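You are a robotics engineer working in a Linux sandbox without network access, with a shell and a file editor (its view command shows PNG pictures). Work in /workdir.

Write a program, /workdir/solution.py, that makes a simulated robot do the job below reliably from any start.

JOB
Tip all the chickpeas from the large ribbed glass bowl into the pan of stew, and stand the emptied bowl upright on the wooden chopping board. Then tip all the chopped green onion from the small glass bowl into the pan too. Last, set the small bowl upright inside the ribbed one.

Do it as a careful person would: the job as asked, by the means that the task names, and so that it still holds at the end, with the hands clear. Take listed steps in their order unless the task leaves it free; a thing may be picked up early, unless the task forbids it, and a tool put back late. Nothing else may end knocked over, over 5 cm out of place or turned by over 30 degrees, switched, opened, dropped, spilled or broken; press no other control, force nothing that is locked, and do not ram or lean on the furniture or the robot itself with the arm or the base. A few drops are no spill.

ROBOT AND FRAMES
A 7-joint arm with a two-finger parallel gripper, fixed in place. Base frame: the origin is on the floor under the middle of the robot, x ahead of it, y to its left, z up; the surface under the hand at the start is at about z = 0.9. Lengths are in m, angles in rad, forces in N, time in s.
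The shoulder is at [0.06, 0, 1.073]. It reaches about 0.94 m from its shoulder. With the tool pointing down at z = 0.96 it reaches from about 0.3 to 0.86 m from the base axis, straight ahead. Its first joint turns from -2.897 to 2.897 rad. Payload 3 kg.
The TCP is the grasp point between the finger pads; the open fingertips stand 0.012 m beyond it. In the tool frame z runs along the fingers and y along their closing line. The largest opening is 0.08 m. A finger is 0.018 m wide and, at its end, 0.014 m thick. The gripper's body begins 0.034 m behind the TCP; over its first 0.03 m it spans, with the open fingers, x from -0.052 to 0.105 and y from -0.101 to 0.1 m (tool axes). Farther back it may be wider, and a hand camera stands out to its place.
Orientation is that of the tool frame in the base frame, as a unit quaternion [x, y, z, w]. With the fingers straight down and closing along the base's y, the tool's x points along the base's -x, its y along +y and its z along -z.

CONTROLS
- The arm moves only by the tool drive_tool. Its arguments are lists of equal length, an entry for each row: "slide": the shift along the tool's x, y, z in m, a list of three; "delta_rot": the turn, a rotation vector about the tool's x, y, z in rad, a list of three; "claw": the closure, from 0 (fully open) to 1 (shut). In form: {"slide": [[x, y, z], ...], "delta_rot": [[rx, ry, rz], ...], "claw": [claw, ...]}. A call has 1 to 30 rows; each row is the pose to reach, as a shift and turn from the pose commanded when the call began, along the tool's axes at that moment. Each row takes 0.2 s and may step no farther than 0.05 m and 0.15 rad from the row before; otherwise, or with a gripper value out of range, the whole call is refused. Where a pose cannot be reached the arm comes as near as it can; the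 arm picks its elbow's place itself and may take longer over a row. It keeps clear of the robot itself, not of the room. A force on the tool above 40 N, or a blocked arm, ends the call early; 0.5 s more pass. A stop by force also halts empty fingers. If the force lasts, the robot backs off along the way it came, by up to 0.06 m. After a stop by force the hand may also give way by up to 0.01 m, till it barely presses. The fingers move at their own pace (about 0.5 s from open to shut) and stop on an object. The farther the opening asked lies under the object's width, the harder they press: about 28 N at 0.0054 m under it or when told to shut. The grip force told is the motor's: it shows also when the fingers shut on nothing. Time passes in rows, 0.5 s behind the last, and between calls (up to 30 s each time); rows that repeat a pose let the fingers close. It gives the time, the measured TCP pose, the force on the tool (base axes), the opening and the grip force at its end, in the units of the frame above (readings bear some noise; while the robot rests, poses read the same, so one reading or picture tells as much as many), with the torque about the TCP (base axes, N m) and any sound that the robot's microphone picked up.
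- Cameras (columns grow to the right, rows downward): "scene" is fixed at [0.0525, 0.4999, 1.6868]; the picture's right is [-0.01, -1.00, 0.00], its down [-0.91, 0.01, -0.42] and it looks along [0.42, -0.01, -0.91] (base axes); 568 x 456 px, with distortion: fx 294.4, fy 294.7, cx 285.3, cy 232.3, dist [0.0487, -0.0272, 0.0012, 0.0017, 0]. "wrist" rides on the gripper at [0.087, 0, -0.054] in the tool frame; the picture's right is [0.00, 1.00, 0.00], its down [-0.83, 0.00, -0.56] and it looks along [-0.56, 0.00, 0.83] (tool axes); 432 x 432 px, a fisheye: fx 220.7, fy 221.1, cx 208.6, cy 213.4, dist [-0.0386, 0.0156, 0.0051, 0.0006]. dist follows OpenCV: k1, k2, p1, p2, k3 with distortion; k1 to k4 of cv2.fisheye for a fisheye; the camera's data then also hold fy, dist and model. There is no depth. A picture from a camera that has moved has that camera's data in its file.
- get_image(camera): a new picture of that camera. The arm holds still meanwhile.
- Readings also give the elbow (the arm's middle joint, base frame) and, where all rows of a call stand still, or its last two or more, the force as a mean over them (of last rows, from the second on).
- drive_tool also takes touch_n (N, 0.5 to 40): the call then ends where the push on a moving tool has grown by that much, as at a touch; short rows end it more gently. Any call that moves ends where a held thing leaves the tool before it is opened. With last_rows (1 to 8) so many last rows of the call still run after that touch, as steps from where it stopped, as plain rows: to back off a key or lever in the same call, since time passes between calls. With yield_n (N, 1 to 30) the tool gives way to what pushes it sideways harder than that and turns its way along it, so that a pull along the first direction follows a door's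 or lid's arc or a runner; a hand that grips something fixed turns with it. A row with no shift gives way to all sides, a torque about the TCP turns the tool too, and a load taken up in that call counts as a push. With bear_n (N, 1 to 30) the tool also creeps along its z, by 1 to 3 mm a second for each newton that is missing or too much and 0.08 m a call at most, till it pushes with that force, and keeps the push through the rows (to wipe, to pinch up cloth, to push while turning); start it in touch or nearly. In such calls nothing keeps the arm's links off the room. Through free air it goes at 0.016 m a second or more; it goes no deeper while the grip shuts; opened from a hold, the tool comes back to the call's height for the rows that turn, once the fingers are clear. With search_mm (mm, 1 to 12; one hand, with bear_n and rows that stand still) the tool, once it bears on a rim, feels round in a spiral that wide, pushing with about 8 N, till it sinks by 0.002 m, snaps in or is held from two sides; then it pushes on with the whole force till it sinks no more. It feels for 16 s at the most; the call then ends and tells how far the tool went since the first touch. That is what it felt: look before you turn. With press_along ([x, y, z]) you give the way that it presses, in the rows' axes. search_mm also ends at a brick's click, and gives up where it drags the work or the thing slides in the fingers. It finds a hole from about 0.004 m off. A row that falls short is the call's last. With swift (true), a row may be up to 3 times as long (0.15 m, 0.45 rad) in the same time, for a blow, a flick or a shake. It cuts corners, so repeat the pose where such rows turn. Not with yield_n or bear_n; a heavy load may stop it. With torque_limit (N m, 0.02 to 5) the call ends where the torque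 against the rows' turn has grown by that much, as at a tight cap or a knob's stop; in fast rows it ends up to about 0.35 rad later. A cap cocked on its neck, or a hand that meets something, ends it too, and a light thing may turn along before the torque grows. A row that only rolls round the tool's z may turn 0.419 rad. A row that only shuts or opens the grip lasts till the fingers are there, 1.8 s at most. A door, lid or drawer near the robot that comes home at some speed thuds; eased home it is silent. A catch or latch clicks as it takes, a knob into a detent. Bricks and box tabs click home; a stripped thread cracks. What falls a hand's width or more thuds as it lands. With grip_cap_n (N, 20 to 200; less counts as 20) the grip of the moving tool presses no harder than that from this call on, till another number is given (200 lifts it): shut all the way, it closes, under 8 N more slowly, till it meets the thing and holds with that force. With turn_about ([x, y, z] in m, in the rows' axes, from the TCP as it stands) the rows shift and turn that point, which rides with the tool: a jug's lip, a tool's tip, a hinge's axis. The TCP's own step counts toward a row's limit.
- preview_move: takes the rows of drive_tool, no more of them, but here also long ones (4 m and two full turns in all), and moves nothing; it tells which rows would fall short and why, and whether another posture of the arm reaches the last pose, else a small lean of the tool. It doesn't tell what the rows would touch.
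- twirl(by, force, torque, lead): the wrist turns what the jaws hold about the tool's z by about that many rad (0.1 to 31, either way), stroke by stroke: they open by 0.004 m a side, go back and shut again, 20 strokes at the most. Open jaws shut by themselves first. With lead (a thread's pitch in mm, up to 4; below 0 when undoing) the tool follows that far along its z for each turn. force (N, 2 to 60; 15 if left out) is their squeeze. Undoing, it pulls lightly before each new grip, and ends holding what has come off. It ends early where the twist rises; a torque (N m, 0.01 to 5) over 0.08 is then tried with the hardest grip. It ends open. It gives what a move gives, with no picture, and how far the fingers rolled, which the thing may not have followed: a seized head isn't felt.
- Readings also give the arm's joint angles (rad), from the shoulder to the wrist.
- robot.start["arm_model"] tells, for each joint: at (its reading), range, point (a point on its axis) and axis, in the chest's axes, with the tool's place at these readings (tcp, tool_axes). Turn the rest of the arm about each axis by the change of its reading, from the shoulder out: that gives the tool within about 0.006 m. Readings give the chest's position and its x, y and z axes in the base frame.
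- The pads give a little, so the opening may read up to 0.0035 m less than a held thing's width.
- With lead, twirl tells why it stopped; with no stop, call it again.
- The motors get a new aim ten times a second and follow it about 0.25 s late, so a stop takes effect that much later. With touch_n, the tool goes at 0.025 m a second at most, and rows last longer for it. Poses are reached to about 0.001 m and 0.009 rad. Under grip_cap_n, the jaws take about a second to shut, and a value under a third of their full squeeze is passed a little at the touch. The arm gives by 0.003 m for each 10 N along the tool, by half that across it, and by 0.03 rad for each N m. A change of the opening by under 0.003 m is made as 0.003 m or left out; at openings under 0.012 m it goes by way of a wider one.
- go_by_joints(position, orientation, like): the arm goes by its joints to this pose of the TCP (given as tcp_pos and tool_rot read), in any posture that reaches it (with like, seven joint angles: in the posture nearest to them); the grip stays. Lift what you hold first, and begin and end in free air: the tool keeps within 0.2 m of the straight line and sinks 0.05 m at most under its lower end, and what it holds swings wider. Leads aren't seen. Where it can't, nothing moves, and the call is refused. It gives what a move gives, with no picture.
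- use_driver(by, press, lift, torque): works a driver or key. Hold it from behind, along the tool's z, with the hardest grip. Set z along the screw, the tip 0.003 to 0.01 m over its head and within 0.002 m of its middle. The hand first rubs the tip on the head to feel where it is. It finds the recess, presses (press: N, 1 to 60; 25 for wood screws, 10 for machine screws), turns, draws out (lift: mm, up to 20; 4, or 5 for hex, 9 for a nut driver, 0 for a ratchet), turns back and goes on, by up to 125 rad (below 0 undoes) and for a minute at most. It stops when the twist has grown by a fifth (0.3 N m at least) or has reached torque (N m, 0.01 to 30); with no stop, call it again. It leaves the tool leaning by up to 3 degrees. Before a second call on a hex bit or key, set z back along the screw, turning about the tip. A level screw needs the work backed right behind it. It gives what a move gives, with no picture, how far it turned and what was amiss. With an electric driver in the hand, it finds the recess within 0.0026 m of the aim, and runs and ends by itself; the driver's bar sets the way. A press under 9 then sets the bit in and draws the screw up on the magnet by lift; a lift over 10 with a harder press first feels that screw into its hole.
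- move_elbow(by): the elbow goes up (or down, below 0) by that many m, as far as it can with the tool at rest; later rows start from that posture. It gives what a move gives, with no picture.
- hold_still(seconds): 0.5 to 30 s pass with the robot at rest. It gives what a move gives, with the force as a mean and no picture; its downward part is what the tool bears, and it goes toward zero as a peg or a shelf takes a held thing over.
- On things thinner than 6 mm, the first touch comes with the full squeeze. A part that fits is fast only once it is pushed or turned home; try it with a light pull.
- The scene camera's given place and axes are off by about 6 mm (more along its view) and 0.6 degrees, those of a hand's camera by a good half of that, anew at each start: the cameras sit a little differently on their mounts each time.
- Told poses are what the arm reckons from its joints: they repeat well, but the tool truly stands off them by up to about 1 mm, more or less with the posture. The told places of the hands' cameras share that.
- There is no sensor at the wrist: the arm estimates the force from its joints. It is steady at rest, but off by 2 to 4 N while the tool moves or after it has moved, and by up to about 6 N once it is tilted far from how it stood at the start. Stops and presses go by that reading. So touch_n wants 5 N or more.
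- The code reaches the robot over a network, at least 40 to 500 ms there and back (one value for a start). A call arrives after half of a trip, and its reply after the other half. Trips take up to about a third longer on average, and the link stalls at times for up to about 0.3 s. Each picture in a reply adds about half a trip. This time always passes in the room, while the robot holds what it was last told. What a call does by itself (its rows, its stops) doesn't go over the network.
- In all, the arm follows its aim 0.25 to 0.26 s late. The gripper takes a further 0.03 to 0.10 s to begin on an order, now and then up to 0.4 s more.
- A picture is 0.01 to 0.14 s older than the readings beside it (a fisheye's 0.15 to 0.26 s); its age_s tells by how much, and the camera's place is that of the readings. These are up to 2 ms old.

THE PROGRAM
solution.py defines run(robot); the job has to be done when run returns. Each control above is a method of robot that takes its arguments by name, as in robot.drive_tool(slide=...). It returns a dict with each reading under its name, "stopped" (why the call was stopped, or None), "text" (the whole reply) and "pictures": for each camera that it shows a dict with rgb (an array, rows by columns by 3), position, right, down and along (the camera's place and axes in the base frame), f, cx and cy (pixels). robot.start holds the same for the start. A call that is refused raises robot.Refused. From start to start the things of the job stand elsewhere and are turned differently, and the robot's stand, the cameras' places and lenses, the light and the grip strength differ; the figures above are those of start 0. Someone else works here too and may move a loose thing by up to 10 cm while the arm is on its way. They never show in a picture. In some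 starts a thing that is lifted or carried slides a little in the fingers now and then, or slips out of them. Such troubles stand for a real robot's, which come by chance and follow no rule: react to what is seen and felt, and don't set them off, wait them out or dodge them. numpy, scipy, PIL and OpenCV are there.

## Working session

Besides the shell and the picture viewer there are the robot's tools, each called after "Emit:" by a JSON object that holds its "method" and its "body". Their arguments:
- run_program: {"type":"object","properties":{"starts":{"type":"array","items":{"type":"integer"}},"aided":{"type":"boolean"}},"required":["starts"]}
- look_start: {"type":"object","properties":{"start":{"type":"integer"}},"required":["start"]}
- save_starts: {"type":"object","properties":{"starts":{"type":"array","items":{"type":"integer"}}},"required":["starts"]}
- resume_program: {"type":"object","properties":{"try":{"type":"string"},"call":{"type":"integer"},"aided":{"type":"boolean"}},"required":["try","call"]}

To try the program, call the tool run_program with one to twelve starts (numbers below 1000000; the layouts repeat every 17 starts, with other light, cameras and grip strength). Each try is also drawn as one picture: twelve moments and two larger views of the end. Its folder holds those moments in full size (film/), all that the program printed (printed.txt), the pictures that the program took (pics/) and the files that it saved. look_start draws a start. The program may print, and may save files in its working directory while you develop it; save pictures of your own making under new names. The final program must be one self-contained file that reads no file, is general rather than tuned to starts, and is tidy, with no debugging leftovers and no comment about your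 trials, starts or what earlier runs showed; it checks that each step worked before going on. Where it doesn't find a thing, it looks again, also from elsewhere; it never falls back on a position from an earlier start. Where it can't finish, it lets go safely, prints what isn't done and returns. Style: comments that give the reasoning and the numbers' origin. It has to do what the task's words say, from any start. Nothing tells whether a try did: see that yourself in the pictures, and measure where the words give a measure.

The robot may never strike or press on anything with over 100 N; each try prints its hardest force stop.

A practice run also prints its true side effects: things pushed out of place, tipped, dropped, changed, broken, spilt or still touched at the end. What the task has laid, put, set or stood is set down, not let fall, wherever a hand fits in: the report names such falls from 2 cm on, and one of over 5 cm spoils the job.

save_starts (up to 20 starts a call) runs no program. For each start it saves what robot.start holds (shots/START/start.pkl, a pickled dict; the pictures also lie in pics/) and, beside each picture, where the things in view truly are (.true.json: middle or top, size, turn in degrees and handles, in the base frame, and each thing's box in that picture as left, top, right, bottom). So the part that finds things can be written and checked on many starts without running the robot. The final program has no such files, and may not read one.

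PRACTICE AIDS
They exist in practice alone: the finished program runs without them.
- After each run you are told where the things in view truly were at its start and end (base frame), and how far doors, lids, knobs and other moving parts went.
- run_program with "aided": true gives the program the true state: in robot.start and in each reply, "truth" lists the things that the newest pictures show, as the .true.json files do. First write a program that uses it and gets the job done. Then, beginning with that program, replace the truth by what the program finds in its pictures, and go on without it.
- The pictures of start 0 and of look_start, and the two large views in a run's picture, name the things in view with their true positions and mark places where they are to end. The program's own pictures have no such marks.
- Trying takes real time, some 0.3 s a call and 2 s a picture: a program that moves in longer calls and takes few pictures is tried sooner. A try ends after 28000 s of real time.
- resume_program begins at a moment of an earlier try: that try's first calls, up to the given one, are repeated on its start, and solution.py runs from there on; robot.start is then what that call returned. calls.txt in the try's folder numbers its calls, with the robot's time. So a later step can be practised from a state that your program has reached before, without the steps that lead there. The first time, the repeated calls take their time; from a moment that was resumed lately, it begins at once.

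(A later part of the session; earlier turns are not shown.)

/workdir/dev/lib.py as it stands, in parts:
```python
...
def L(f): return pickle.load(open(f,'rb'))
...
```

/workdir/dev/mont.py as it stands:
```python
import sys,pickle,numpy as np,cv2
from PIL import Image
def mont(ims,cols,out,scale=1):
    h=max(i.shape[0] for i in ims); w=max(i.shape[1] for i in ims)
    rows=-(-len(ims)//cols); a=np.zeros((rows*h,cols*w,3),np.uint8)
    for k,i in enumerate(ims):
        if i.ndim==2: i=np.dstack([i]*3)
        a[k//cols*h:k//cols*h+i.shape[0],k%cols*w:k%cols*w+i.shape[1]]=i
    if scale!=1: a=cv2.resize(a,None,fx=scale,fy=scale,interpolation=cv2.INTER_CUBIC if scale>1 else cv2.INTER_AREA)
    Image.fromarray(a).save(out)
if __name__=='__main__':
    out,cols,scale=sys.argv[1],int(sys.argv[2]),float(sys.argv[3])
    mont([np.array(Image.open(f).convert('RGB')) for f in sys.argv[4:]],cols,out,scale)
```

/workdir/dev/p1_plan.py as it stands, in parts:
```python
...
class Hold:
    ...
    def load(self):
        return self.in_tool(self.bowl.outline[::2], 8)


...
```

Emit:
{"method": "run_program", "body": {"starts": [7,11,12,14,15,16,18,19,21,22,24,25], "aided": true}}

```text
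start 7: the program ran to its end; ended at 224 s after 106 calls; force stops 0; side effects: none; picture: runs/014_start7/film.png
truly, at the start (base frame, m): ribbed glass bowl middle [0.5, 0.152, 0.963], turned -80.0 degrees; saute pan middle [0.67, -0.145, 0.966], turned 168.0 degrees; bamboo chopping board middle [0.579, 0.375, 0.911], turned -90.0 degrees; small glass bowl middle [0.534, 0.468, 0.946], turned -90.0 degrees; chickpea bowl top [0.5, 0.152, 0.928], turned -80.0 degrees; pepper mill head middle [0.483, -0.472, 1.177], turned to -0.0 degrees (shut 0.0, open 360.0); balsamic vinegar bottle stopper middle [0.695, -0.476, 1.193], turned -90.0 degrees; lid middle [0.568, -0.392, 0.986], turned 150.0 degrees; olive oil bottle stopper middle [0.64, -0.549, 1.193], turned -90.0 degrees; pepper mill middle [0.483, -0.472, 1.025], turned -90.0 degrees; minus key middle [0.382, -0.228, 0.904], slid to -0.0 (shut 0.0, open 0.002); salt jar middle [0.568, -0.392, 0.945], turned 150.0 degrees; plus key middle [0.382, -0.272, 0.904], slid to -0.0 (shut 0.0, open 0.002); front zone key middle [0.382, -0.128, 0.904], slid to -0.0 (shut 0.0, open 0.002); teaspoon middle [0.642, -0.424, 0.962], turned -129.0 degrees; rear zone key middle [0.382, -0.082, 0.904], slid to -0.0 (shut 0.0, open 0.002)
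truly, at the end (base frame, m): ribbed glass bowl middle [0.498, 0.144, 0.963], turned 130.0 degrees; saute pan middle [0.67, -0.145, 0.966], turned 168.0 degrees; bamboo chopping board middle [0.579, 0.375, 0.911], turned -90.0 degrees; small glass bowl middle [0.497, 0.143, 0.952], turned -132.0 degrees; chickpea bowl top [0.498, 0.144, 0.928], turned 130.0 degrees; slotted wooden spatula middle [0.574, 0.044, 0.929], turned 3.0 degrees; hob power key middle [0.382, -0.036, 0.904], slid to -0.0 (shut 0.0, open 0.002); rear zone key middle [0.382, -0.082, 0.904], slid to -0.0 (shut 0.0, open 0.002)
truly, parts that move: pepper mill head turns from 0 (shut) to 360 (open) degrees: -0 at the start, -0 to -0 on the way, -0 at the end; minus key slides from 0 (shut) to 2 (open) mm: -0 at the start, -0 to -0 on the way, -0 at the end; plus key slides from 0 (shut) to 2 (open) mm: -0 at the start, -0 to -0 on the way, -0 at the end; front zone key slides from 0 (shut) to 2 (open) mm: -0 at the start, -0 to -0 on the way, -0 at the end; rear zone key slides from 0 (shut) to 2 (open) mm: -0 at the start, -0 to -0 on the way, -0 at the end; hob power key slides from 0 (shut) to 2 (open) mm: -0 at the start, -0 to -0 on the way, -0 at the end; top tool cabinet drawer slides from 0 (shut) to 475 (open) mm: 0 at the start, 0 to 0 on the way, 0 at the end
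Trying again: the controller broke the call off; the robot may have moved.

start 11: the program ran to its end; ended at 194 s after 100 calls; force stops 0; side effects: none; picture: runs/014_start11/film.png
truly, at the start (base frame, m): ribbed glass bowl middle [0.281, 0.497, 0.963], turned -35.0 degrees; saute pan middle [0.612, 0.407, 0.966], turned -146.0 degrees; bamboo chopping board middle [0.179, 0.71, 0.911], turned -45.0 degrees; small glass bowl middle [0.082, 0.744, 0.946], turned -45.0 degrees; chickpea bowl top [0.281, 0.497, 0.928], turned -35.0 degrees; phone middle [-0.043, 0.535, 0.905], turned -43.0 degrees
truly, at the end (base frame, m): ribbed glass bowl middle [0.281, 0.496, 0.963], turned -49.0 degrees; saute pan middle [0.612, 0.407, 0.966], turned -146.0 degrees; bamboo chopping board middle [0.179, 0.71, 0.911], turned -45.0 degrees; small glass bowl middle [0.282, 0.494, 0.952], turned -105.0 degrees; chickpea bowl top [0.281, 0.496, 0.928], turned -49.0 degrees; slotted wooden spatula middle [0.41, 0.473, 0.929], turned 48.0 degrees; hob power key middle [0.331, 0.28, 0.904], slid to -0.0 (shut 0.0, open 0.002); rear zone key middle [0.363, 0.248, 0.904], slid to -0.0 (shut 0.0, open 0.002); phone middle [-0.043, 0.535, 0.905], turned -43.0 degrees; front zone key middle [0.396, 0.215, 0.904], slid to -0.0 (shut 0.0, open 0.002)
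truly, parts that move: pepper mill head turns from 0 (shut) to 360 (open) degrees: -0 at the start, -0 to -0 on the way, -0 at the end; hob power key slides from 0 (shut) to 2 (open) mm: -0 at the start, -0 to -0 on the way, -0 at the end; rear zone key slides from 0 (shut) to 2 (open) mm: -0 at the start, -0 to -0 on the way, -0 at the end; front zone key slides from 0 (shut) to 2 (open) mm: -0 at the start, -0 to -0 on the way, -0 at the end; minus key slides from 0 (shut) to 2 (open) mm: -0 at the start, -0 to -0 on the way, -0 at the end; plus key slides from 0 (shut) to 2 (open) mm: -0 at the start, -0 to -0 on the way, -0 at the end
  # 1 1.1 out of reach row 1 (row 1: the arm would meet the robot's body; short by 0.006 m and 0.0 rad) [1.543, -0.475, 0.267, 2.093, 0.12, 1.506, 1.773]

start 12: the program ran to its end; ended at 243 s after 133 calls; force stops 0; side effects: none; picture: runs/014_start12/film.png
truly, at the start (base frame, m): ribbed glass bowl middle [0.352, 0.496, 0.963], turned -35.0 degrees; saute pan middle [0.682, 0.407, 0.966], turned -146.0 degrees; bamboo chopping board middle [0.25, 0.71, 0.911], turned -45.0 degrees; small glass bowl middle [0.153, 0.744, 0.946], turned -45.0 degrees; chickpea bowl top [0.352, 0.496, 0.928], turned -35.0 degrees; phone middle [0.028, 0.535, 0.905], turned -43.0 degrees
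truly, at the end (base frame, m): ribbed glass bowl middle [0.337, 0.5, 0.963], turned -30.0 degrees; saute pan middle [0.682, 0.407, 0.966], turned -147.0 degrees; bamboo chopping board middle [0.25, 0.71, 0.911], turned -45.0 degrees; small glass bowl middle [0.339, 0.5, 0.952], turned 47.0 degrees; chickpea bowl top [0.337, 0.5, 0.928], turned -30.0 degrees; slotted wooden spatula middle [0.481, 0.473, 0.929], turned 48.0 degrees; hob power key middle [0.402, 0.28, 0.904], slid to -0.0 (shut 0.0, open 0.002); rear zone key middle [0.434, 0.247, 0.904], slid to -0.0 (shut 0.0, open 0.002); phone middle [0.028, 0.535, 0.905], turned -43.0 degrees; front zone key middle [0.467, 0.215, 0.904], slid to -0.0 (shut 0.0, open 0.002)
truly, parts that move: hob power key slides from 0 (shut) to 2 (open) mm: -0 at the start, -0 to -0 on the way, -0 at the end; rear zone key slides from 0 (shut) to 2 (open) mm: -0 at the start, -0 to -0 on the way, -0 at the end; front zone key slides from 0 (shut) to 2 (open) mm: -0 at the start, -0 to -0 on the way, -0 at the end; minus key slides from 0 (shut) to 2 (open) mm: -0 at the start, -0 to -0 on the way, -0 at the end; plus key slides from 0 (shut) to 2 (open) mm: -0 at the start, -0 to -0 on the way, -0 at the end; pepper mill head turns from 0 (shut) to 360 (open) degrees: -0 at the start, -0 to -0 on the way, -0 at the end
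  # 28 40.8 SLID ribbed [-1.  3.  3.] tilt 3 z 1.095 open 0.0047
Trying again: the ribbed bowl slides in the fingers.
  # 64 103.4 SLID ribbed [1. 3. 4.] tilt 4 z 1.093 open 0.0047
  # 68 114.8 SLID ribbed [-0. -3. -5.] tilt 101 z 1.099 open 0.0035

start 14: the program ran to its end; ended at 190 s after 97 calls; force stops 0; side effects: none; picture: runs/014_start14/film.png
truly, at the start (base frame, m): ribbed glass bowl middle [0.281, 0.497, 0.963], turned -35.0 degrees; saute pan middle [0.612, 0.407, 0.966], turned -146.0 degrees; bamboo chopping board middle [0.179, 0.71, 0.911], turned -45.0 degrees; small glass bowl middle [0.082, 0.744, 0.946], turned -45.0 degrees; chickpea bowl top [0.281, 0.497, 0.928], turned -35.0 degrees
truly, at the end (base frame, m): ribbed glass bowl middle [0.282, 0.486, 0.963], turned -34.0 degrees; saute pan middle [0.612, 0.407, 0.966], turned -146.0 degrees; bamboo chopping board middle [0.179, 0.71, 0.911], turned -45.0 degrees; small glass bowl middle [0.284, 0.484, 0.952], turned -91.0 degrees; chickpea bowl top [0.282, 0.486, 0.928], turned -34.0 degrees; slotted wooden spatula middle [0.41, 0.473, 0.929], turned 48.0 degrees; hob power key middle [0.331, 0.28, 0.904], slid to -0.0 (shut 0.0, open 0.002); rear zone key middle [0.363, 0.248, 0.904], slid to -0.0 (shut 0.0, open 0.002); front zone key middle [0.396, 0.215, 0.904], slid to -0.0 (shut 0.0, open 0.002); phone middle [-0.043, 0.535, 0.905], turned -43.0 degrees
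truly, parts that move: pepper mill head turns from 0 (shut) to 360 (open) degrees: -0 at the start, -0 to -0 on the way, -0 at the end; hob power key slides from 0 (shut) to 2 (open) mm: -0 at the start, -0 to -0 on the way, -0 at the end; rear zone key slides from 0 (shut) to 2 (open) mm: -0 at the start, -0 to -0 on the way, -0 at the end; front zone key slides from 0 (shut) to 2 (open) mm: -0 at the start, -0 to -0 on the way, -0 at the end; minus key slides from 0 (shut) to 2 (open) mm: -0 at the start, -0 to -0 on the way, -0 at the end; plus key slides from 0 (shut) to 2 (open) mm: -0 at the start, -0 to -0 on the way, -0 at the end

start 15: the program ran to its end; ended at 183 s after 96 calls; force stops 0; side effects: none; picture: runs/014_start15/film.png
truly, at the start (base frame, m): ribbed glass bowl middle [0.317, 0.532, 0.963], turned -35.0 degrees; saute pan middle [0.647, 0.442, 0.966], turned -146.0 degrees; bamboo chopping board middle [0.214, 0.745, 0.911], turned -45.0 degrees; small glass bowl middle [0.117, 0.779, 0.946], turned -45.0 degrees; chickpea bowl top [0.317, 0.532, 0.928], turned -35.0 degrees; pepper mill head middle [0.746, 0.078, 1.177], turned to -0.0 degrees (shut 0.0, open 360.0); front zone key middle [0.431, 0.25, 0.904], slid to -0.0 (shut 0.0, open 0.002); minus key middle [0.502, 0.18, 0.904], slid to -0.0 (shut 0.0, open 0.002); rear zone key middle [0.399, 0.283, 0.904], slid to -0.0 (shut 0.0, open 0.002); plus key middle [0.533, 0.148, 0.904], slid to -0.0 (shut 0.0, open 0.002); hob power key middle [0.366, 0.315, 0.904], slid to -0.0 (shut 0.0, open 0.002)
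truly, at the end (base frame, m): ribbed glass bowl middle [0.316, 0.528, 0.963], turned -17.0 degrees; saute pan middle [0.647, 0.442, 0.966], turned -147.0 degrees; bamboo chopping board middle [0.214, 0.745, 0.911], turned -45.0 degrees; small glass bowl middle [0.315, 0.524, 0.952], turned -15.0 degrees; chickpea bowl top [0.316, 0.528, 0.928], turned -17.0 degrees; slotted wooden spatula middle [0.446, 0.508, 0.929], turned 48.0 degrees; hob power key middle [0.366, 0.315, 0.904], slid to -0.0 (shut 0.0, open 0.002); rear zone key middle [0.399, 0.283, 0.904], slid to -0.0 (shut 0.0, open 0.002); phone middle [-0.007, 0.57, 0.905], turned -43.0 degrees; front zone key middle [0.431, 0.25, 0.904], slid to -0.0 (shut 0.0, open 0.002)
truly, parts that move: pepper mill head turns from 0 (shut) to 360 (open) degrees: -0 at the start, -0 to -0 on the way, -0 at the end; front zone key slides from 0 (shut) to 2 (open) mm: -0 at the start, -0 to -0 on the way, -0 at the end; minus key slides from 0 (shut) to 2 (open) mm: -0 at the start, -0 to -0 on the way, -0 at the end; rear zone key slides from 0 (shut) to 2 (open) mm: -0 at the start, -0 to -0 on the way, -0 at the end; plus key slides from 0 (shut) to 2 (open) mm: -0 at the start, -0 to -0 on the way, -0 at the end; hob power key slides from 0 (shut) to 2 (open) mm: -0 at the start, -0 to -0 on the way, -0 at the end

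start 16: the program ran to its end; ended at 180 s after 97 calls; force stops 0; side effects: none; picture: runs/014_start16/film.png
truly, at the start (base frame, m): ribbed glass bowl middle [0.281, 0.496, 0.963], turned -35.0 degrees; saute pan middle [0.612, 0.407, 0.966], turned -146.0 degrees; bamboo chopping board middle [0.179, 0.71, 0.911], turned -45.0 degrees; small glass bowl middle [0.082, 0.744, 0.946], turned -45.0 degrees; chickpea bowl top [0.281, 0.496, 0.928], turned -35.0 degrees; phone middle [-0.042, 0.535, 0.905], turned -43.0 degrees
truly, at the end (base frame, m): ribbed glass bowl middle [0.281, 0.499, 0.963], turned -50.0 degrees; saute pan middle [0.612, 0.407, 0.966], turned -147.0 degrees; bamboo chopping board middle [0.179, 0.71, 0.911], turned -45.0 degrees; small glass bowl middle [0.28, 0.497, 0.952], turned -105.0 degrees; chickpea bowl top [0.281, 0.499, 0.928], turned -50.0 degrees; slotted wooden spatula middle [0.41, 0.473, 0.929], turned 48.0 degrees; hob power key middle [0.331, 0.28, 0.904], slid to -0.0 (shut 0.0, open 0.002); rear zone key middle [0.363, 0.247, 0.904], slid to -0.0 (shut 0.0, open 0.002); phone middle [-0.042, 0.535, 0.905], turned -43.0 degrees; front zone key middle [0.396, 0.215, 0.904], slid to -0.0 (shut 0.0, open 0.002)
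truly, parts that move: pepper mill head turns from 0 (shut) to 360 (open) degrees: -0 at the start, -0 to -0 on the way, -0 at the end; hob power key slides from 0 (shut) to 2 (open) mm: -0 at the start, -0 to -0 on the way, -0 at the end; rear zone key slides from 0 (shut) to 2 (open) mm: -0 at the start, -0 to -0 on the way, -0 at the end; front zone key slides from 0 (shut) to 2 (open) mm: -0 at the start, -0 to -0 on the way, -0 at the end; minus key slides from 0 (shut) to 2 (open) mm: -0 at the start, -0 to -0 on the way, -0 at the end; plus key slides from 0 (shut) to 2 (open) mm: -0 at the start, -0 to -0 on the way, -0 at the end
  # 1 1.1 out of reach row 1 (row 1: the arm would meet the robot's body; short by 0.008 m and 0.0 rad) [2.063, -0.337, -0.054, 1.897, -0.017, 1.58, 2.012]

start 18: the program ran to its end; ended at 181 s after 96 calls; force stops 0; side effects: none; picture: runs/014_start18/film.png
truly, at the start (base frame, m): ribbed glass bowl middle [0.81, -0.121, 0.963], turned 11.0 degrees; saute pan middle [0.68, 0.445, 0.966], turned -11.0 degrees; bamboo chopping board middle [0.585, -0.048, 0.911], turned 1.0 degrees; small glass bowl middle [0.493, -0.095, 0.946], turned 1.0 degrees; silk flower bunch middle [0.385, 0.673, 1.044], turned 105.0 degrees
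truly, at the end (base frame, m): ribbed glass bowl middle [0.808, -0.118, 0.963], turned -35.0 degrees; saute pan middle [0.68, 0.445, 0.966], turned -12.0 degrees; bamboo chopping board middle [0.585, -0.048, 0.911], turned 1.0 degrees; small glass bowl middle [0.807, -0.117, 0.952], turned 76.0 degrees; chickpea bowl top [0.808, -0.118, 0.928], turned -35.0 degrees; slotted wooden spatula middle [0.916, -0.044, 0.929], turned 94.0 degrees; phone middle [1.052, -0.108, 0.905], turned 92.0 degrees
truly, parts that move: pepper mill head turns from 0 (shut) to 360 (open) degrees: -0 at the start, -0 to -0 on the way, -0 at the end
  # 96 180.5 out of reach row 5 (row 5: the arm is stretched; short by 0.007 m and 0.0 rad) [-0.122, 0.831, 0.407, 0.454, -0.522, 1.831, -1.829]

start 19: the program ran to its end; ended at 371 s after 207 calls; force stops 0; side effects: none; picture: runs/014_start19/film.png
truly, at the start (base frame, m): ribbed glass bowl middle [0.791, -0.264, 0.963], turned 6.0 degrees; saute pan middle [0.68, 0.345, 0.966], turned -11.0 degrees; bamboo chopping board middle [0.573, -0.172, 0.911], turned -4.0 degrees; small glass bowl middle [0.478, -0.21, 0.946], turned -4.0 degrees; chickpea bowl top [0.791, -0.264, 0.928], turned 6.0 degrees
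truly, at the end (base frame, m): ribbed glass bowl middle [0.759, -0.268, 0.963], turned -20.0 degrees; saute pan middle [0.68, 0.345, 0.966], turned -11.0 degrees; bamboo chopping board middle [0.573, -0.172, 0.911], turned -4.0 degrees; small glass bowl middle [0.757, -0.267, 0.952], turned 75.0 degrees; chickpea bowl top [0.759, -0.268, 0.928], turned -20.0 degrees; slotted wooden spatula middle [0.903, -0.197, 0.929], turned 89.0 degrees; phone middle [1.052, -0.208, 0.905], turned 92.0 degrees
truly, parts that move: pepper mill head turns from 0 (shut) to 360 (open) degrees: -0 at the start, -0 to -0 on the way, -0 at the end
  # 24 38.2 SLID ribbed [-1.  5.  8.] tilt 7 z 1.08 open 0.0059
  # 30 50.8 SLID ribbed [ 0. -3. -4.] tilt 3 z 0.964 open 0.0047
Trying again: the ribbed bowl slides in the fingers.
  # 60 99.4 SLID ribbed [0. 5. 6.] tilt 6 z 1.081 open 0.005
  # 66 112.0 SLID ribbed [ 0. -3. -5.] tilt 2 z 0.964 open 0.0039
Trying again: the ribbed bowl slides in the fingers.
  # 96 160.3 SLID ribbed [-0.  5.  7.] tilt 7 z 1.082 open 0.0052
  # 102 173.0 SLID ribbed [-1. -3. -4.] tilt 2 z 0.964 open 0.0041
Trying again: the ribbed bowl slides in the fingers.
  # 132 221.2 SLID ribbed [1. 5. 7.] tilt 7 z 1.08 open 0.0054
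  # 140 235.6 SLID ribbed [ 0. -4. -6.] tilt 43 z 1.071 open 0.0037

start 21: the program ran to its end; ended at 232 s after 133 calls; force stops 0; side effects: none; picture: runs/014_start21/film.png
truly, at the start (base frame, m): ribbed glass bowl middle [0.5, 0.102, 0.963], turned -80.0 degrees; saute pan middle [0.67, -0.195, 0.966], turned 169.0 degrees; bamboo chopping board middle [0.578, 0.325, 0.911], turned -90.0 degrees; small glass bowl middle [0.534, 0.418, 0.946], turned -90.0 degrees; chickpea bowl top [0.5, 0.102, 0.928], turned -80.0 degrees; slotted wooden spatula middle [0.574, -0.006, 0.929], turned 3.0 degrees; hob power key middle [0.382, -0.086, 0.904], slid to -0.0 (shut 0.0, open 0.002); rear zone key middle [0.382, -0.132, 0.904], slid to -0.0 (shut 0.0, open 0.002); front zone key middle [0.382, -0.178, 0.904], slid to -0.0 (shut 0.0, open 0.002); minus key middle [0.382, -0.278, 0.904], slid to -0.0 (shut 0.0, open 0.002); pepper mill head middle [0.483, -0.522, 1.177], turned to -0.0 degrees (shut 0.0, open 360.0)
truly, at the end (base frame, m): ribbed glass bowl middle [0.499, 0.097, 0.963], turned 130.0 degrees; saute pan middle [0.67, -0.195, 0.966], turned 168.0 degrees; bamboo chopping board middle [0.579, 0.325, 0.911], turned -90.0 degrees; small glass bowl middle [0.497, 0.096, 0.952], turned -152.0 degrees; chickpea bowl top [0.499, 0.097, 0.928], turned 130.0 degrees; slotted wooden spatula middle [0.574, -0.006, 0.929], turned 3.0 degrees; hob power key middle [0.382, -0.086, 0.904], slid to -0.0 (shut 0.0, open 0.002); rear zone key middle [0.382, -0.132, 0.904], slid to -0.0 (shut 0.0, open 0.002)
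truly, parts that move: hob power key slides from 0 (shut) to 2 (open) mm: -0 at the start, -0 to -0 on the way, -0 at the end; rear zone key slides from 0 (shut) to 2 (open) mm: -0 at the start, -0 to -0 on the way, -0 at the end; front zone key slides from 0 (shut) to 2 (open) mm: -0 at the start, -0 to -0 on the way, -0 at the end; minus key slides from 0 (shut) to 2 (open) mm: -0 at the start, -0 to -0 on the way, -0 at the end; pepper mill head turns from 0 (shut) to 360 (open) degrees: -0 at the start, -0 to -0 on the way, -0 at the end; plus key slides from 0 (shut) to 2 (open) mm: -0 at the start, -0 to -0 on the way, -0 at the end
  # 67 117.8 SLID small  [ 0.  2. 17.] tilt 3 z 1.057 open 0.0043
Trying again: the small bowl slides in the fingers.
  # 78 136.4 out of reach row 7 (row 7: the arm is stretched; short by 0.006 m and 0.0 rad) [1.079, 0.887, -0.356, 0.543, -0.017, 1.929, 0.559]
  # 80 139.0 out of reach row 1 (row 1: the arm is stretched; short by 0.007 m and 0.0 rad) [1.077, 0.888, -0.356, 0.531, -0.017, 1.937, 0.557]

start 22: the program ran to its end; ended at 181 s after 99 calls; force stops 0; side effects: none; picture: runs/014_start22/film.png
truly, at the start (base frame, m): ribbed glass bowl middle [0.832, -0.24, 0.963], turned 9.0 degrees; saute pan middle [0.68, 0.445, 0.966], turned -11.0 degrees; bamboo chopping board middle [0.61, -0.158, 0.911], turned -1.0 degrees; small glass bowl middle [0.516, -0.201, 0.946], turned -1.0 degrees
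truly, at the end (base frame, m): ribbed glass bowl middle [0.828, -0.238, 0.963], turned -36.0 degrees; saute pan middle [0.68, 0.445, 0.966], turned -12.0 degrees; bamboo chopping board middle [0.61, -0.158, 0.911], turned -1.0 degrees; small glass bowl middle [0.829, -0.235, 0.952], turned 104.0 degrees; chickpea bowl top [0.828, -0.238, 0.928], turned -36.0 degrees; slotted wooden spatula middle [0.941, -0.167, 0.929], turned 92.0 degrees; phone middle [1.052, -0.108, 0.905], turned 92.0 degrees
truly, parts that move: pepper mill head turns from 0 (shut) to 360 (open) degrees: -0 at the start, -0 to -0 on the way, -0 at the end
  # 99 180.5 out of reach row 5 (row 5: the arm is stretched; short by 0.008 m and 0.0 rad) [-0.264, 0.848, 0.269, 0.468, -0.333, 1.578, -1.963]

start 24: the program ran to its end; ended at 183 s after 97 calls; force stops 0; side effects: none; picture: runs/014_start24/film.png
truly, at the start (base frame, m): ribbed glass bowl middle [0.5, 0.152, 0.963], turned -80.0 degrees; saute pan middle [0.67, -0.145, 0.966], turned 169.0 degrees; bamboo chopping board middle [0.578, 0.375, 0.911], turned -90.0 degrees; small glass bowl middle [0.534, 0.468, 0.946], turned -90.0 degrees; chickpea bowl top [0.5, 0.152, 0.928], turned -80.0 degrees; phone middle [0.298, 0.408, 0.905], turned -88.0 degrees
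truly, at the end (base frame, m): ribbed glass bowl middle [0.503, 0.146, 0.963], turned 130.0 degrees; saute pan middle [0.67, -0.145, 0.966], turned 168.0 degrees; bamboo chopping board middle [0.578, 0.375, 0.911], turned -90.0 degrees; small glass bowl middle [0.504, 0.144, 0.952], turned -149.0 degrees; chickpea bowl top [0.503, 0.146, 0.928], turned 130.0 degrees; slotted wooden spatula middle [0.574, 0.044, 0.929], turned 3.0 degrees; hob power key middle [0.382, -0.036, 0.904], slid to -0.0 (shut 0.0, open 0.002); rear zone key middle [0.382, -0.082, 0.904], slid to -0.0 (shut 0.0, open 0.002); front zone key middle [0.382, -0.128, 0.904], slid to -0.0 (shut 0.0, open 0.002)
truly, parts that move: pepper mill head turns from 0 (shut) to 360 (open) degrees: -0 at the start, -0 to -0 on the way, -0 at the end; hob power key slides from 0 (shut) to 2 (open) mm: -0 at the start, -0 to -0 on the way, -0 at the end; rear zone key slides from 0 (shut) to 2 (open) mm: -0 at the start, -0 to -0 on the way, -0 at the end; front zone key slides from 0 (shut) to 2 (open) mm: -0 at the start, -0 to -0 on the way, -0 at the end; minus key slides from 0 (shut) to 2 (open) mm: -0 at the start, -0 to -0 on the way, -0 at the end; plus key slides from 0 (shut) to 2 (open) mm: -0 at the start, -0 to -0 on the way, -0 at the end

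start 25: the program ran to its end; ended at 283 s after 150 calls; force stops 0; side effects: none; picture: runs/014_start25/film.png
truly, at the start (base frame, m): ribbed glass bowl middle [0.246, 0.532, 0.963], turned -35.0 degrees; saute pan middle [0.576, 0.442, 0.966], turned -146.0 degrees; bamboo chopping board middle [0.144, 0.745, 0.911], turned -45.0 degrees; small glass bowl middle [0.047, 0.779, 0.946], turned -45.0 degrees; chickpea bowl top [0.246, 0.532, 0.928], turned -35.0 degrees; pepper mill head middle [0.675, 0.078, 1.177], turned to -0.0 degrees (shut 0.0, open 360.0); balsamic vinegar bottle stopper middle [0.828, 0.226, 1.193], turned -45.0 degrees; olive oil bottle stopper middle [0.841, 0.135, 1.193], turned -45.0 degrees; lid middle [0.679, 0.195, 0.986], turned -165.0 degrees; pepper mill middle [0.675, 0.078, 1.025], turned -45.0 degrees; salt jar middle [0.679, 0.195, 0.945], turned -165.0 degrees; plus key middle [0.462, 0.148, 0.904], slid to -0.0 (shut 0.0, open 0.002); minus key middle [0.431, 0.18, 0.904], slid to -0.0 (shut 0.0, open 0.002)
truly, at the end (base frame, m): ribbed glass bowl middle [0.19, 0.89, 0.963], turned 46.0 degrees; saute pan middle [0.576, 0.442, 0.966], turned -147.0 degrees; bamboo chopping board middle [0.144, 0.745, 0.911], turned -45.0 degrees; small glass bowl middle [0.041, 0.811, 0.946], turned -16.0 degrees; chickpea bowl top [0.19, 0.89, 0.928], turned 46.0 degrees; phone middle [-0.078, 0.57, 0.905], turned -43.0 degrees
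truly, parts that move: pepper mill head turns from 0 (shut) to 360 (open) degrees: -0 at the start, -0 to -0 on the way, -0 at the end; plus key slides from 0 (shut) to 2 (open) mm: -0 at the start, -0 to -0 on the way, -0 at the end; minus key slides from 0 (shut) to 2 (open) mm: -0 at the start, -0 to -0 on the way, -0 at the end; hob power key slides from 0 (shut) to 2 (open) mm: -0 at the start, -0 to -0 on the way, -0 at the end; rear zone key slides from 0 (shut) to 2 (open) mm: -0 at the start, -0 to -0 on the way, -0 at the end; front zone key slides from 0 (shut) to 2 (open) mm: -0 at the start, -0 to -0 on the way, -0 at the end
  # 31 55.0 SLID ribbed [ 0. -3.  4.] tilt 2 z 1.088 open 0.0053
  # 41 80.7 SLID ribbed [2. 0. 4.] tilt 5 z 1.079 open 0.005
Trying again: something lies under the ribbed bowl.
Trying again: something lies under the ribbed bowl.
Trying again: something lies under the ribbed bowl.
Trying again: something lies under the ribbed bowl.
  # 78 144.9 SLID ribbed [-2.  0.  4.] tilt 5 z 1.077 open 0.0038
Trying again: something lies under the ribbed bowl.
Trying again: there is no safe way to look from above.
  # 99 183.2 out of reach row 4 (row 4: the arm is stretched; short by 0.036 m and 0.0 rad) [1.508, 0.846, -0.171, 0.494, 0.094, 1.51, 1.688]
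Trying again: there is no safe way to set the small bowl down.
Trying again: there is no safe way to set the small bowl down.
Trying again: there is no safe way to set the small bowl down.
Trying again: there is no safe way to set the small bowl down.
Trying again: there is no safe way to set the small bowl down.
Trying again: there is no safe way to set the small bowl down.
Trying again: there is no safe way to set the small bowl down.
Not done, as there is no safe way to set the small bowl down: tipping the onion into the pan and setting its bowl in the ribbed one.
```

```bash
cd /workdir && cat > dev/show.py <<'E'
exec(open('dev/lib.py').read())
run,a,b=sys.argv[1],int(sys.argv[2]),int(sys.argv[3]); nm=sys.argv[4] if len(sys.argv)>4 else 'ribbed'
for n,name,r in L(f'runs/{run}/log.pkl'):
    if a<=n<=b and name not in('preview_move','get_image'):
        t=[x for x in r.get('truth',[]) if x['name']==nm+' glass bowl']
        print(n,name[:5],r.get('time_s'),r.get('tcp_pos'),r.get('opening'),r.get('finger_force'),r.get('force'),t and (t[0]['centre'],t[0]['tilt'],t[0]['foot_top_z'][0]),(r.get('stopped') or '')[:30])
E
python dev/show.py 014_start25 20 50; echo; python dev/show.py 014_start19 19 31;  python - <<'E'
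import pickle
log=pickle.load(open('runs/014_start7/log.pkl','rb')); ns=[n for n,_,_ in log]
miss=[n for n in range(max(ns)) if n not in ns]; print(miss)
for n,name,r in log:
    if abs(n-miss[0])<=4: print(n,name,r.get('time_s'),r.get('tcp_pos'),r.get('joint angles'),r.get('opening'))
E
grep -n -i -v "drive_tool$\|hold_still$\|get_image$\|preview_move$\|go_by_joints$" runs/014_start7/calls.txt | head
```

```text
20 drive 30.8 [0.1742, 0.5509, 0.9873] 0.0299 0.1 [-0.4, 0.6, 0.5] ([0.246, 0.532, 0.963], 0, 0.922) 
21 drive 31.9 [0.1749, 0.5509, 0.988] 0.0053 29.7 [2.6, 0.0, 1.7] ([0.245, 0.532, 0.963], 0, 0.922) 
22 hold_ 33.0 [0.1749, 0.5509, 0.988] 0.0053 30.0 [2.5, -0.1, 1.7] ([0.245, 0.532, 0.963], 0, 0.922) 
24 drive 36.1 [0.1758, 0.5519, 1.1138] 0.0052 29.9 [-0.5, -1.2, -8.0] ([0.245, 0.533, 1.085], 3, 1.04) 
25 hold_ 37.3 [0.1758, 0.5519, 1.1135] 0.0053 29.8 [-0.5, -1.2, -8.0] ([0.245, 0.533, 1.085], 3, 1.04) 
28 drive 45.4 [0.4256, 0.5116, 1.1171] 0.0053 29.8 [-0.9, 0.4, -7.2] ([0.367, 0.473, 1.088], 3, 1.043) 
29 drive 52.2 [0.66, 0.3483, 1.1153] 0.0052 29.7 [-0.3, -0.8, -6.2] ([0.678, 0.417, 1.086], 2, 1.042) 
30 drive 53.8 [0.666, 0.3485, 1.1186] 0.0053 29.9 [0.8, -0.2, -8.1] ([0.685, 0.417, 1.089], 2, 1.044) 
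31 hold_ 55.0 [0.6658, 0.3487, 1.1184] 0.0053 30.1 [0.8, 0.2, -7.6] ([0.685, 0.417, 1.088], 2, 1.044) 
33 drive 58.5 [0.662, 0.3524, 1.1119] 0.0052 30.1 [-1.1, -1.7, -6.9] ([0.697, 0.393, 1.056], 43, 0.955) 
34 drive 65.1 [0.6075, 0.4453, 1.1357] 0.0052 30.3 [1.4, -1.8, -4.9] ([0.67, 0.439, 1.09], 99, 0.98) 
35 drive 67.8 [0.5892, 0.4798, 1.1531] 0.0052 30.4 [2.3, -3.5, -5.7] ([0.657, 0.463, 1.12], 116, 1.008) 
36 hold_ 69.4 [0.5892, 0.4797, 1.1529] 0.0052 29.9 [2.2, -3.4, -5.6] ([0.657, 0.463, 1.12], 116, 1.008) 
37 drive 74.3 [0.6643, 0.3488, 1.117] 0.0052 30.2 [-0.1, -0.9, -4.1] ([0.679, 0.418, 1.087], 5, 1.036) 
38 hold_ 75.4 [0.6646, 0.3483, 1.1169] 0.0052 29.8 [-0.8, -0.6, -4.1] ([0.679, 0.418, 1.088], 6, 1.037) 
41 drive 80.7 [0.2758, 0.4693, 1.1131] 0.005 30.1 [1.7, -0.3, -3.8] ([0.238, 0.531, 1.079], 5, 1.03) 
42 drive 86.9 [0.2768, 0.468, 0.9982] 0.005 30.2 [0.6, 0.1, -2.1] ([0.238, 0.53, 0.965], 5, 0.916) stopped in row 26: the force o
43 hold_ 88.0 [0.2768, 0.468, 0.9982] 0.005 30.0 [0.6, 0.3, -2.3] ([0.238, 0.53, 0.965], 5, 0.916) 
45 drive 90.3 [0.2767, 0.4677, 0.9972] 0.005 29.9 [-0.1, 0.2, -0.8] ([0.238, 0.53, 0.965], 4, 0.917) stopped in row 7: the force on
46 hold_ 91.4 [0.2768, 0.4679, 0.9975] 0.005 30.2 [1.4, 0.6, 0.2] ([0.238, 0.53, 0.965], 4, 0.917) 
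48 drive 94.3 [0.276, 0.4687, 1.1136] 0.005 29.7 [0.1, -0.6, -3.3] ([0.238, 0.53, 1.08], 5, 1.031) 
50 drive 96.3 [0.2018, 0.4787, 1.1152] 0.005 29.6 [1.8, 1.3, -2.9] ([0.149, 0.529, 1.082], 5, 1.032) 

20 drive 32.8 [0.718, -0.2656, 0.9872] 0.0305 0.0 [0.3, 0.4, 1.3] ([0.791, -0.264, 0.963], 0, 0.922) 
21 drive 33.9 [0.7184, -0.2659, 0.9876] 0.0045 20.1 [1.7, -0.6, 1.9] ([0.79, -0.264, 0.963], 0, 0.922) 
22 hold_ 35.0 [0.7184, -0.2658, 0.9875] 0.0045 19.4 [1.8, -0.7, 2.4] ([0.79, -0.264, 0.963], 0, 0.922) 
24 drive 38.2 [0.7182, -0.2647, 1.1143] 0.0059 20.3 [-0.4, 1.7, -5.5] ([0.787, -0.261, 1.08], 7, 1.029) 
25 hold_ 39.3 [0.7183, -0.2647, 1.114] 0.0059 19.9 [-0.4, 1.8, -5.5] ([0.787, -0.261, 1.08], 7, 1.029) 
28 drive 41.1 [0.7137, -0.2698, 1.1295] 0.0059 19.9 [-0.1, 0.9, -6.6] ([0.782, -0.266, 1.096], 7, 1.045) 
29 drive 46.9 [0.7128, -0.2701, 1.0139] 0.0059 20.0 [-0.6, -0.1, -4.4] ([0.782, -0.266, 0.98], 7, 0.929) 
30 drive 50.8 [0.7132, -0.2704, 0.9937] 0.0047 19.9 [-1.4, -0.1, -3.1] ([0.784, -0.267, 0.964], 3, 0.919) 
31 hold_ 52.0 [0.7132, -0.2704, 0.9937] 0.0047 19.9 [-1.4, -0.1, -3.4] ([0.784, -0.267, 0.964], 3, 0.919) 
[33]
29 drive_tool 56.2 [0.6327, -0.2509, 1.1136] [0.281, 0.131, -0.773, 1.897, 0.361, 0.969, 0.653] 0.0037
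30 hold_still 57.5 [0.6327, -0.2506, 1.1136] [0.286, 0.124, -0.773, 1.908, 0.353, 0.949, 0.665] 0.0037
31 get_image None None None None
32 drive_tool 61.7 [0.6359, -0.2487, 1.1106] [0.613, 0.274, -0.972, 1.836, -0.368, 1.056, 1.066] 0.0037
34 drive_tool 70.8 [0.7104, -0.1202, 1.1575] [0.761, 0.89, -0.983, 1.337, -0.777, 1.637, 1.052] 0.0037
35 hold_still 72.1 [0.7104, -0.1202, 1.1577] [0.761, 0.89, -0.983, 1.337, -0.777, 1.637, 1.052] 0.0037
36 get_image None None None None
37 preview_move None None None None
```

```bash
cd /workdir && sed -n 22,42p runs/014_start7/calls.txt | tr '\n' ';'; echo; python dev/show.py 014_start7 30 50; python - <<'E'
import pickle
log=pickle.load(open('runs/014_start7/log.pkl','rb'))
for n,name,r in log:
    if n in (34,): print(r['text'][:700])
E
python dev/show.py 014_start21 66 82 small
```

```text
22 37.0 s hold_still;23 37.4 s get_image;24 40.5 s drive_tool;25 41.9 s hold_still;26 42.2 s get_image;27 42.9 s preview_move;28 49.7 s drive_tool;29 56.2 s drive_tool;30 57.5 s hold_still;31 57.8 s get_image;32 61.7 s drive_tool;33 70.8 s drive_tool;34 72.1 s hold_still;35 72.4 s get_image;36 73.2 s preview_move;37 78.9 s drive_tool;38 80.2 s hold_still;39 80.5 s get_image;40 84.1 s drive_tool;41 90.9 s drive_tool;42 93.8 s drive_tool;
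30 hold_ 57.5 [0.6327, -0.2506, 1.1136] 0.0037 29.9 [-0.3, -1.4, -4.9] ([0.7, -0.231, 1.087], 1, 1.044) 
32 drive 61.7 [0.6359, -0.2487, 1.1106] 0.0037 30.1 [-0.8, -0.3, -4.2] ([0.688, -0.255, 1.056], 43, 0.952) 
34 drive 70.8 [0.7104, -0.1202, 1.1575] 0.0037 29.8 [-3.2, -0.9, -3.1] ([0.735, -0.175, 1.111], 100, 0.996) 
35 hold_ 72.1 [0.7104, -0.1202, 1.1577] 0.0037 30.3 [-3.4, -0.8, -3.0] ([0.735, -0.174, 1.111], 100, 0.996) 
38 drive 78.9 [0.6339, -0.2511, 1.1172] 0.0037 30.7 [0.7, 0.5, -1.7] ([0.701, -0.23, 1.091], 1, 1.048) 
39 hold_ 80.2 [0.634, -0.251, 1.1173] 0.0037 29.7 [0.9, 0.6, -1.9] ([0.701, -0.23, 1.091], 1, 1.048) 
41 drive 84.1 [0.6363, -0.2474, 1.1123] 0.0037 30.1 [-3.2, -0.9, 1.8] ([0.689, -0.253, 1.058], 42, 0.954) 
42 drive 90.9 [0.6897, -0.1538, 1.1356] 0.0037 30.2 [-3.3, -1.4, -2.7] ([0.715, -0.207, 1.088], 99, 0.973) 
43 drive 93.8 [0.7105, -0.1194, 1.1533] 0.0037 29.9 [-1.1, -0.6, -3.2] ([0.729, -0.184, 1.118], 116, 1.001) 
44 hold_ 95.6 [0.7104, -0.1197, 1.1534] 0.0037 30.4 [-1.4, -0.3, -3.3] ([0.729, -0.184, 1.118], 116, 1.001) 
45 drive 100.6 [0.6351, -0.2517, 1.1178] 0.0037 29.8 [1.6, 2.1, -2.3] ([0.702, -0.231, 1.091], 1, 1.048) 
46 hold_ 101.9 [0.6351, -0.2516, 1.1174] 0.0037 30.1 [1.1, 2.0, -2.2] ([0.702, -0.231, 1.09], 2, 1.047) 
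49 drive 108.6 [0.5359, 0.0871, 1.1178] 0.0037 29.6 [-1.2, 0.7, -1.0] ([0.498, 0.148, 1.092], 1, 1.051) 
50 drive 114.6 [0.5364, 0.0856, 1.001] 0.0037 29.8 [0.0, -0.3, -1.9] ([0.498, 0.146, 0.975], 1, 0.932) 
time_s: 70.8
tcp_pos: [0.7104, -0.1202, 1.1575]
tool_rot: [-0.373, -0.616, 0.676, -0.156]
force: [-3.2, -0.9, -3.1]
moment: [0.26, -0.07, 0.1]
opening: 0.0037
finger_force: 29.8
joint angles: [0.761, 0.89, -0.983, 1.337, -0.777, 1.637, 1.052]
elbow: [0.306, 0.139, 1.236]
joints allow a turn about the tool's z of: [1.571, -4.712]
chest position: [0.0001, 0.0001, 1.0732]
chest axes: [[1.0, 0.0, -0.0001], [0.0, 1.0, 0.0], [0.0001, 0.0, 1.0]]
67 drive 117.8 [0.5332, 0.4656, 1.0898] 0.0043 21.6 [0.8, 0.6, -3.4] ([0.533, 0.414, 1.057], 3, 1.031) 
68 hold_ 118.9 [0.5332, 0.4655, 1.0896] 0.0043 22.2 [0.7, 0.6, -3.1] ([0.533, 0.414, 1.057], 3, 1.031) 
71 drive 121.0 [0.5262, 0.5016, 1.1084] 0.0043 22.0 [1.2, 1.1, -2.3] ([0.539, 0.451, 1.076], 3, 1.049) 
72 drive 126.8 [0.5262, 0.502, 0.9915] 0.0043 21.5 [1.7, 0.1, -0.1] ([0.54, 0.451, 0.959], 2, 0.933) 
73 drive 130.3 [0.5259, 0.5016, 0.9757] 0.0043 22.4 [0.9, 2.1, 1.1] ([0.539, 0.45, 0.946], 0, 0.922) stopped in row 15: the force o
74 hold_ 131.4 [0.5259, 0.5016, 0.9757] 0.0043 21.6 [1.0, 1.7, 0.9] ([0.539, 0.45, 0.946], 0, 0.922) 
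76 drive 132.6 [0.5267, 0.5008, 0.9758] 0.0264 0.2 [-0.1, 0.8, -0.7] ([0.539, 0.45, 0.946], 0, 0.922) 
77 drive 134.4 [0.5153, 0.5405, 1.0887] 0.0264 0.0 [0.3, 0.1, -1.6] ([0.539, 0.45, 0.946], 0, 0.922) 
78 drive 136.4 [0.5147, 0.5393, 1.1446] 0.0264 0.1 [-0.4, 1.5, -0.7] ([0.539, 0.45, 0.946], 0, 0.922) 
79 drive 137.6 [0.5147, 0.5392, 1.1447] 0.0799 0.0 [-0.4, 1.4, -0.7] ([0.539, 0.45, 0.946], 0, 0.922) 
80 drive 139.0 [0.514, 0.5388, 1.1478] 0.0799 0.0 [0.1, 1.6, -0.8] ([0.539, 0.45, 0.946], 0, 0.922) 
81 go_by 142.0 [0.4616, -0.1221, 1.3601] 0.0799 0.1 [0.0, 1.4, 0.1] ([0.539, 0.45, 0.946], 0, 0.922) 
82 hold_ 143.1 [0.4619, -0.122, 1.3601] 0.0799 0.0 [0.1, 1.3, 0.0] ([0.539, 0.45, 0.946], 0, 0.922) 
```

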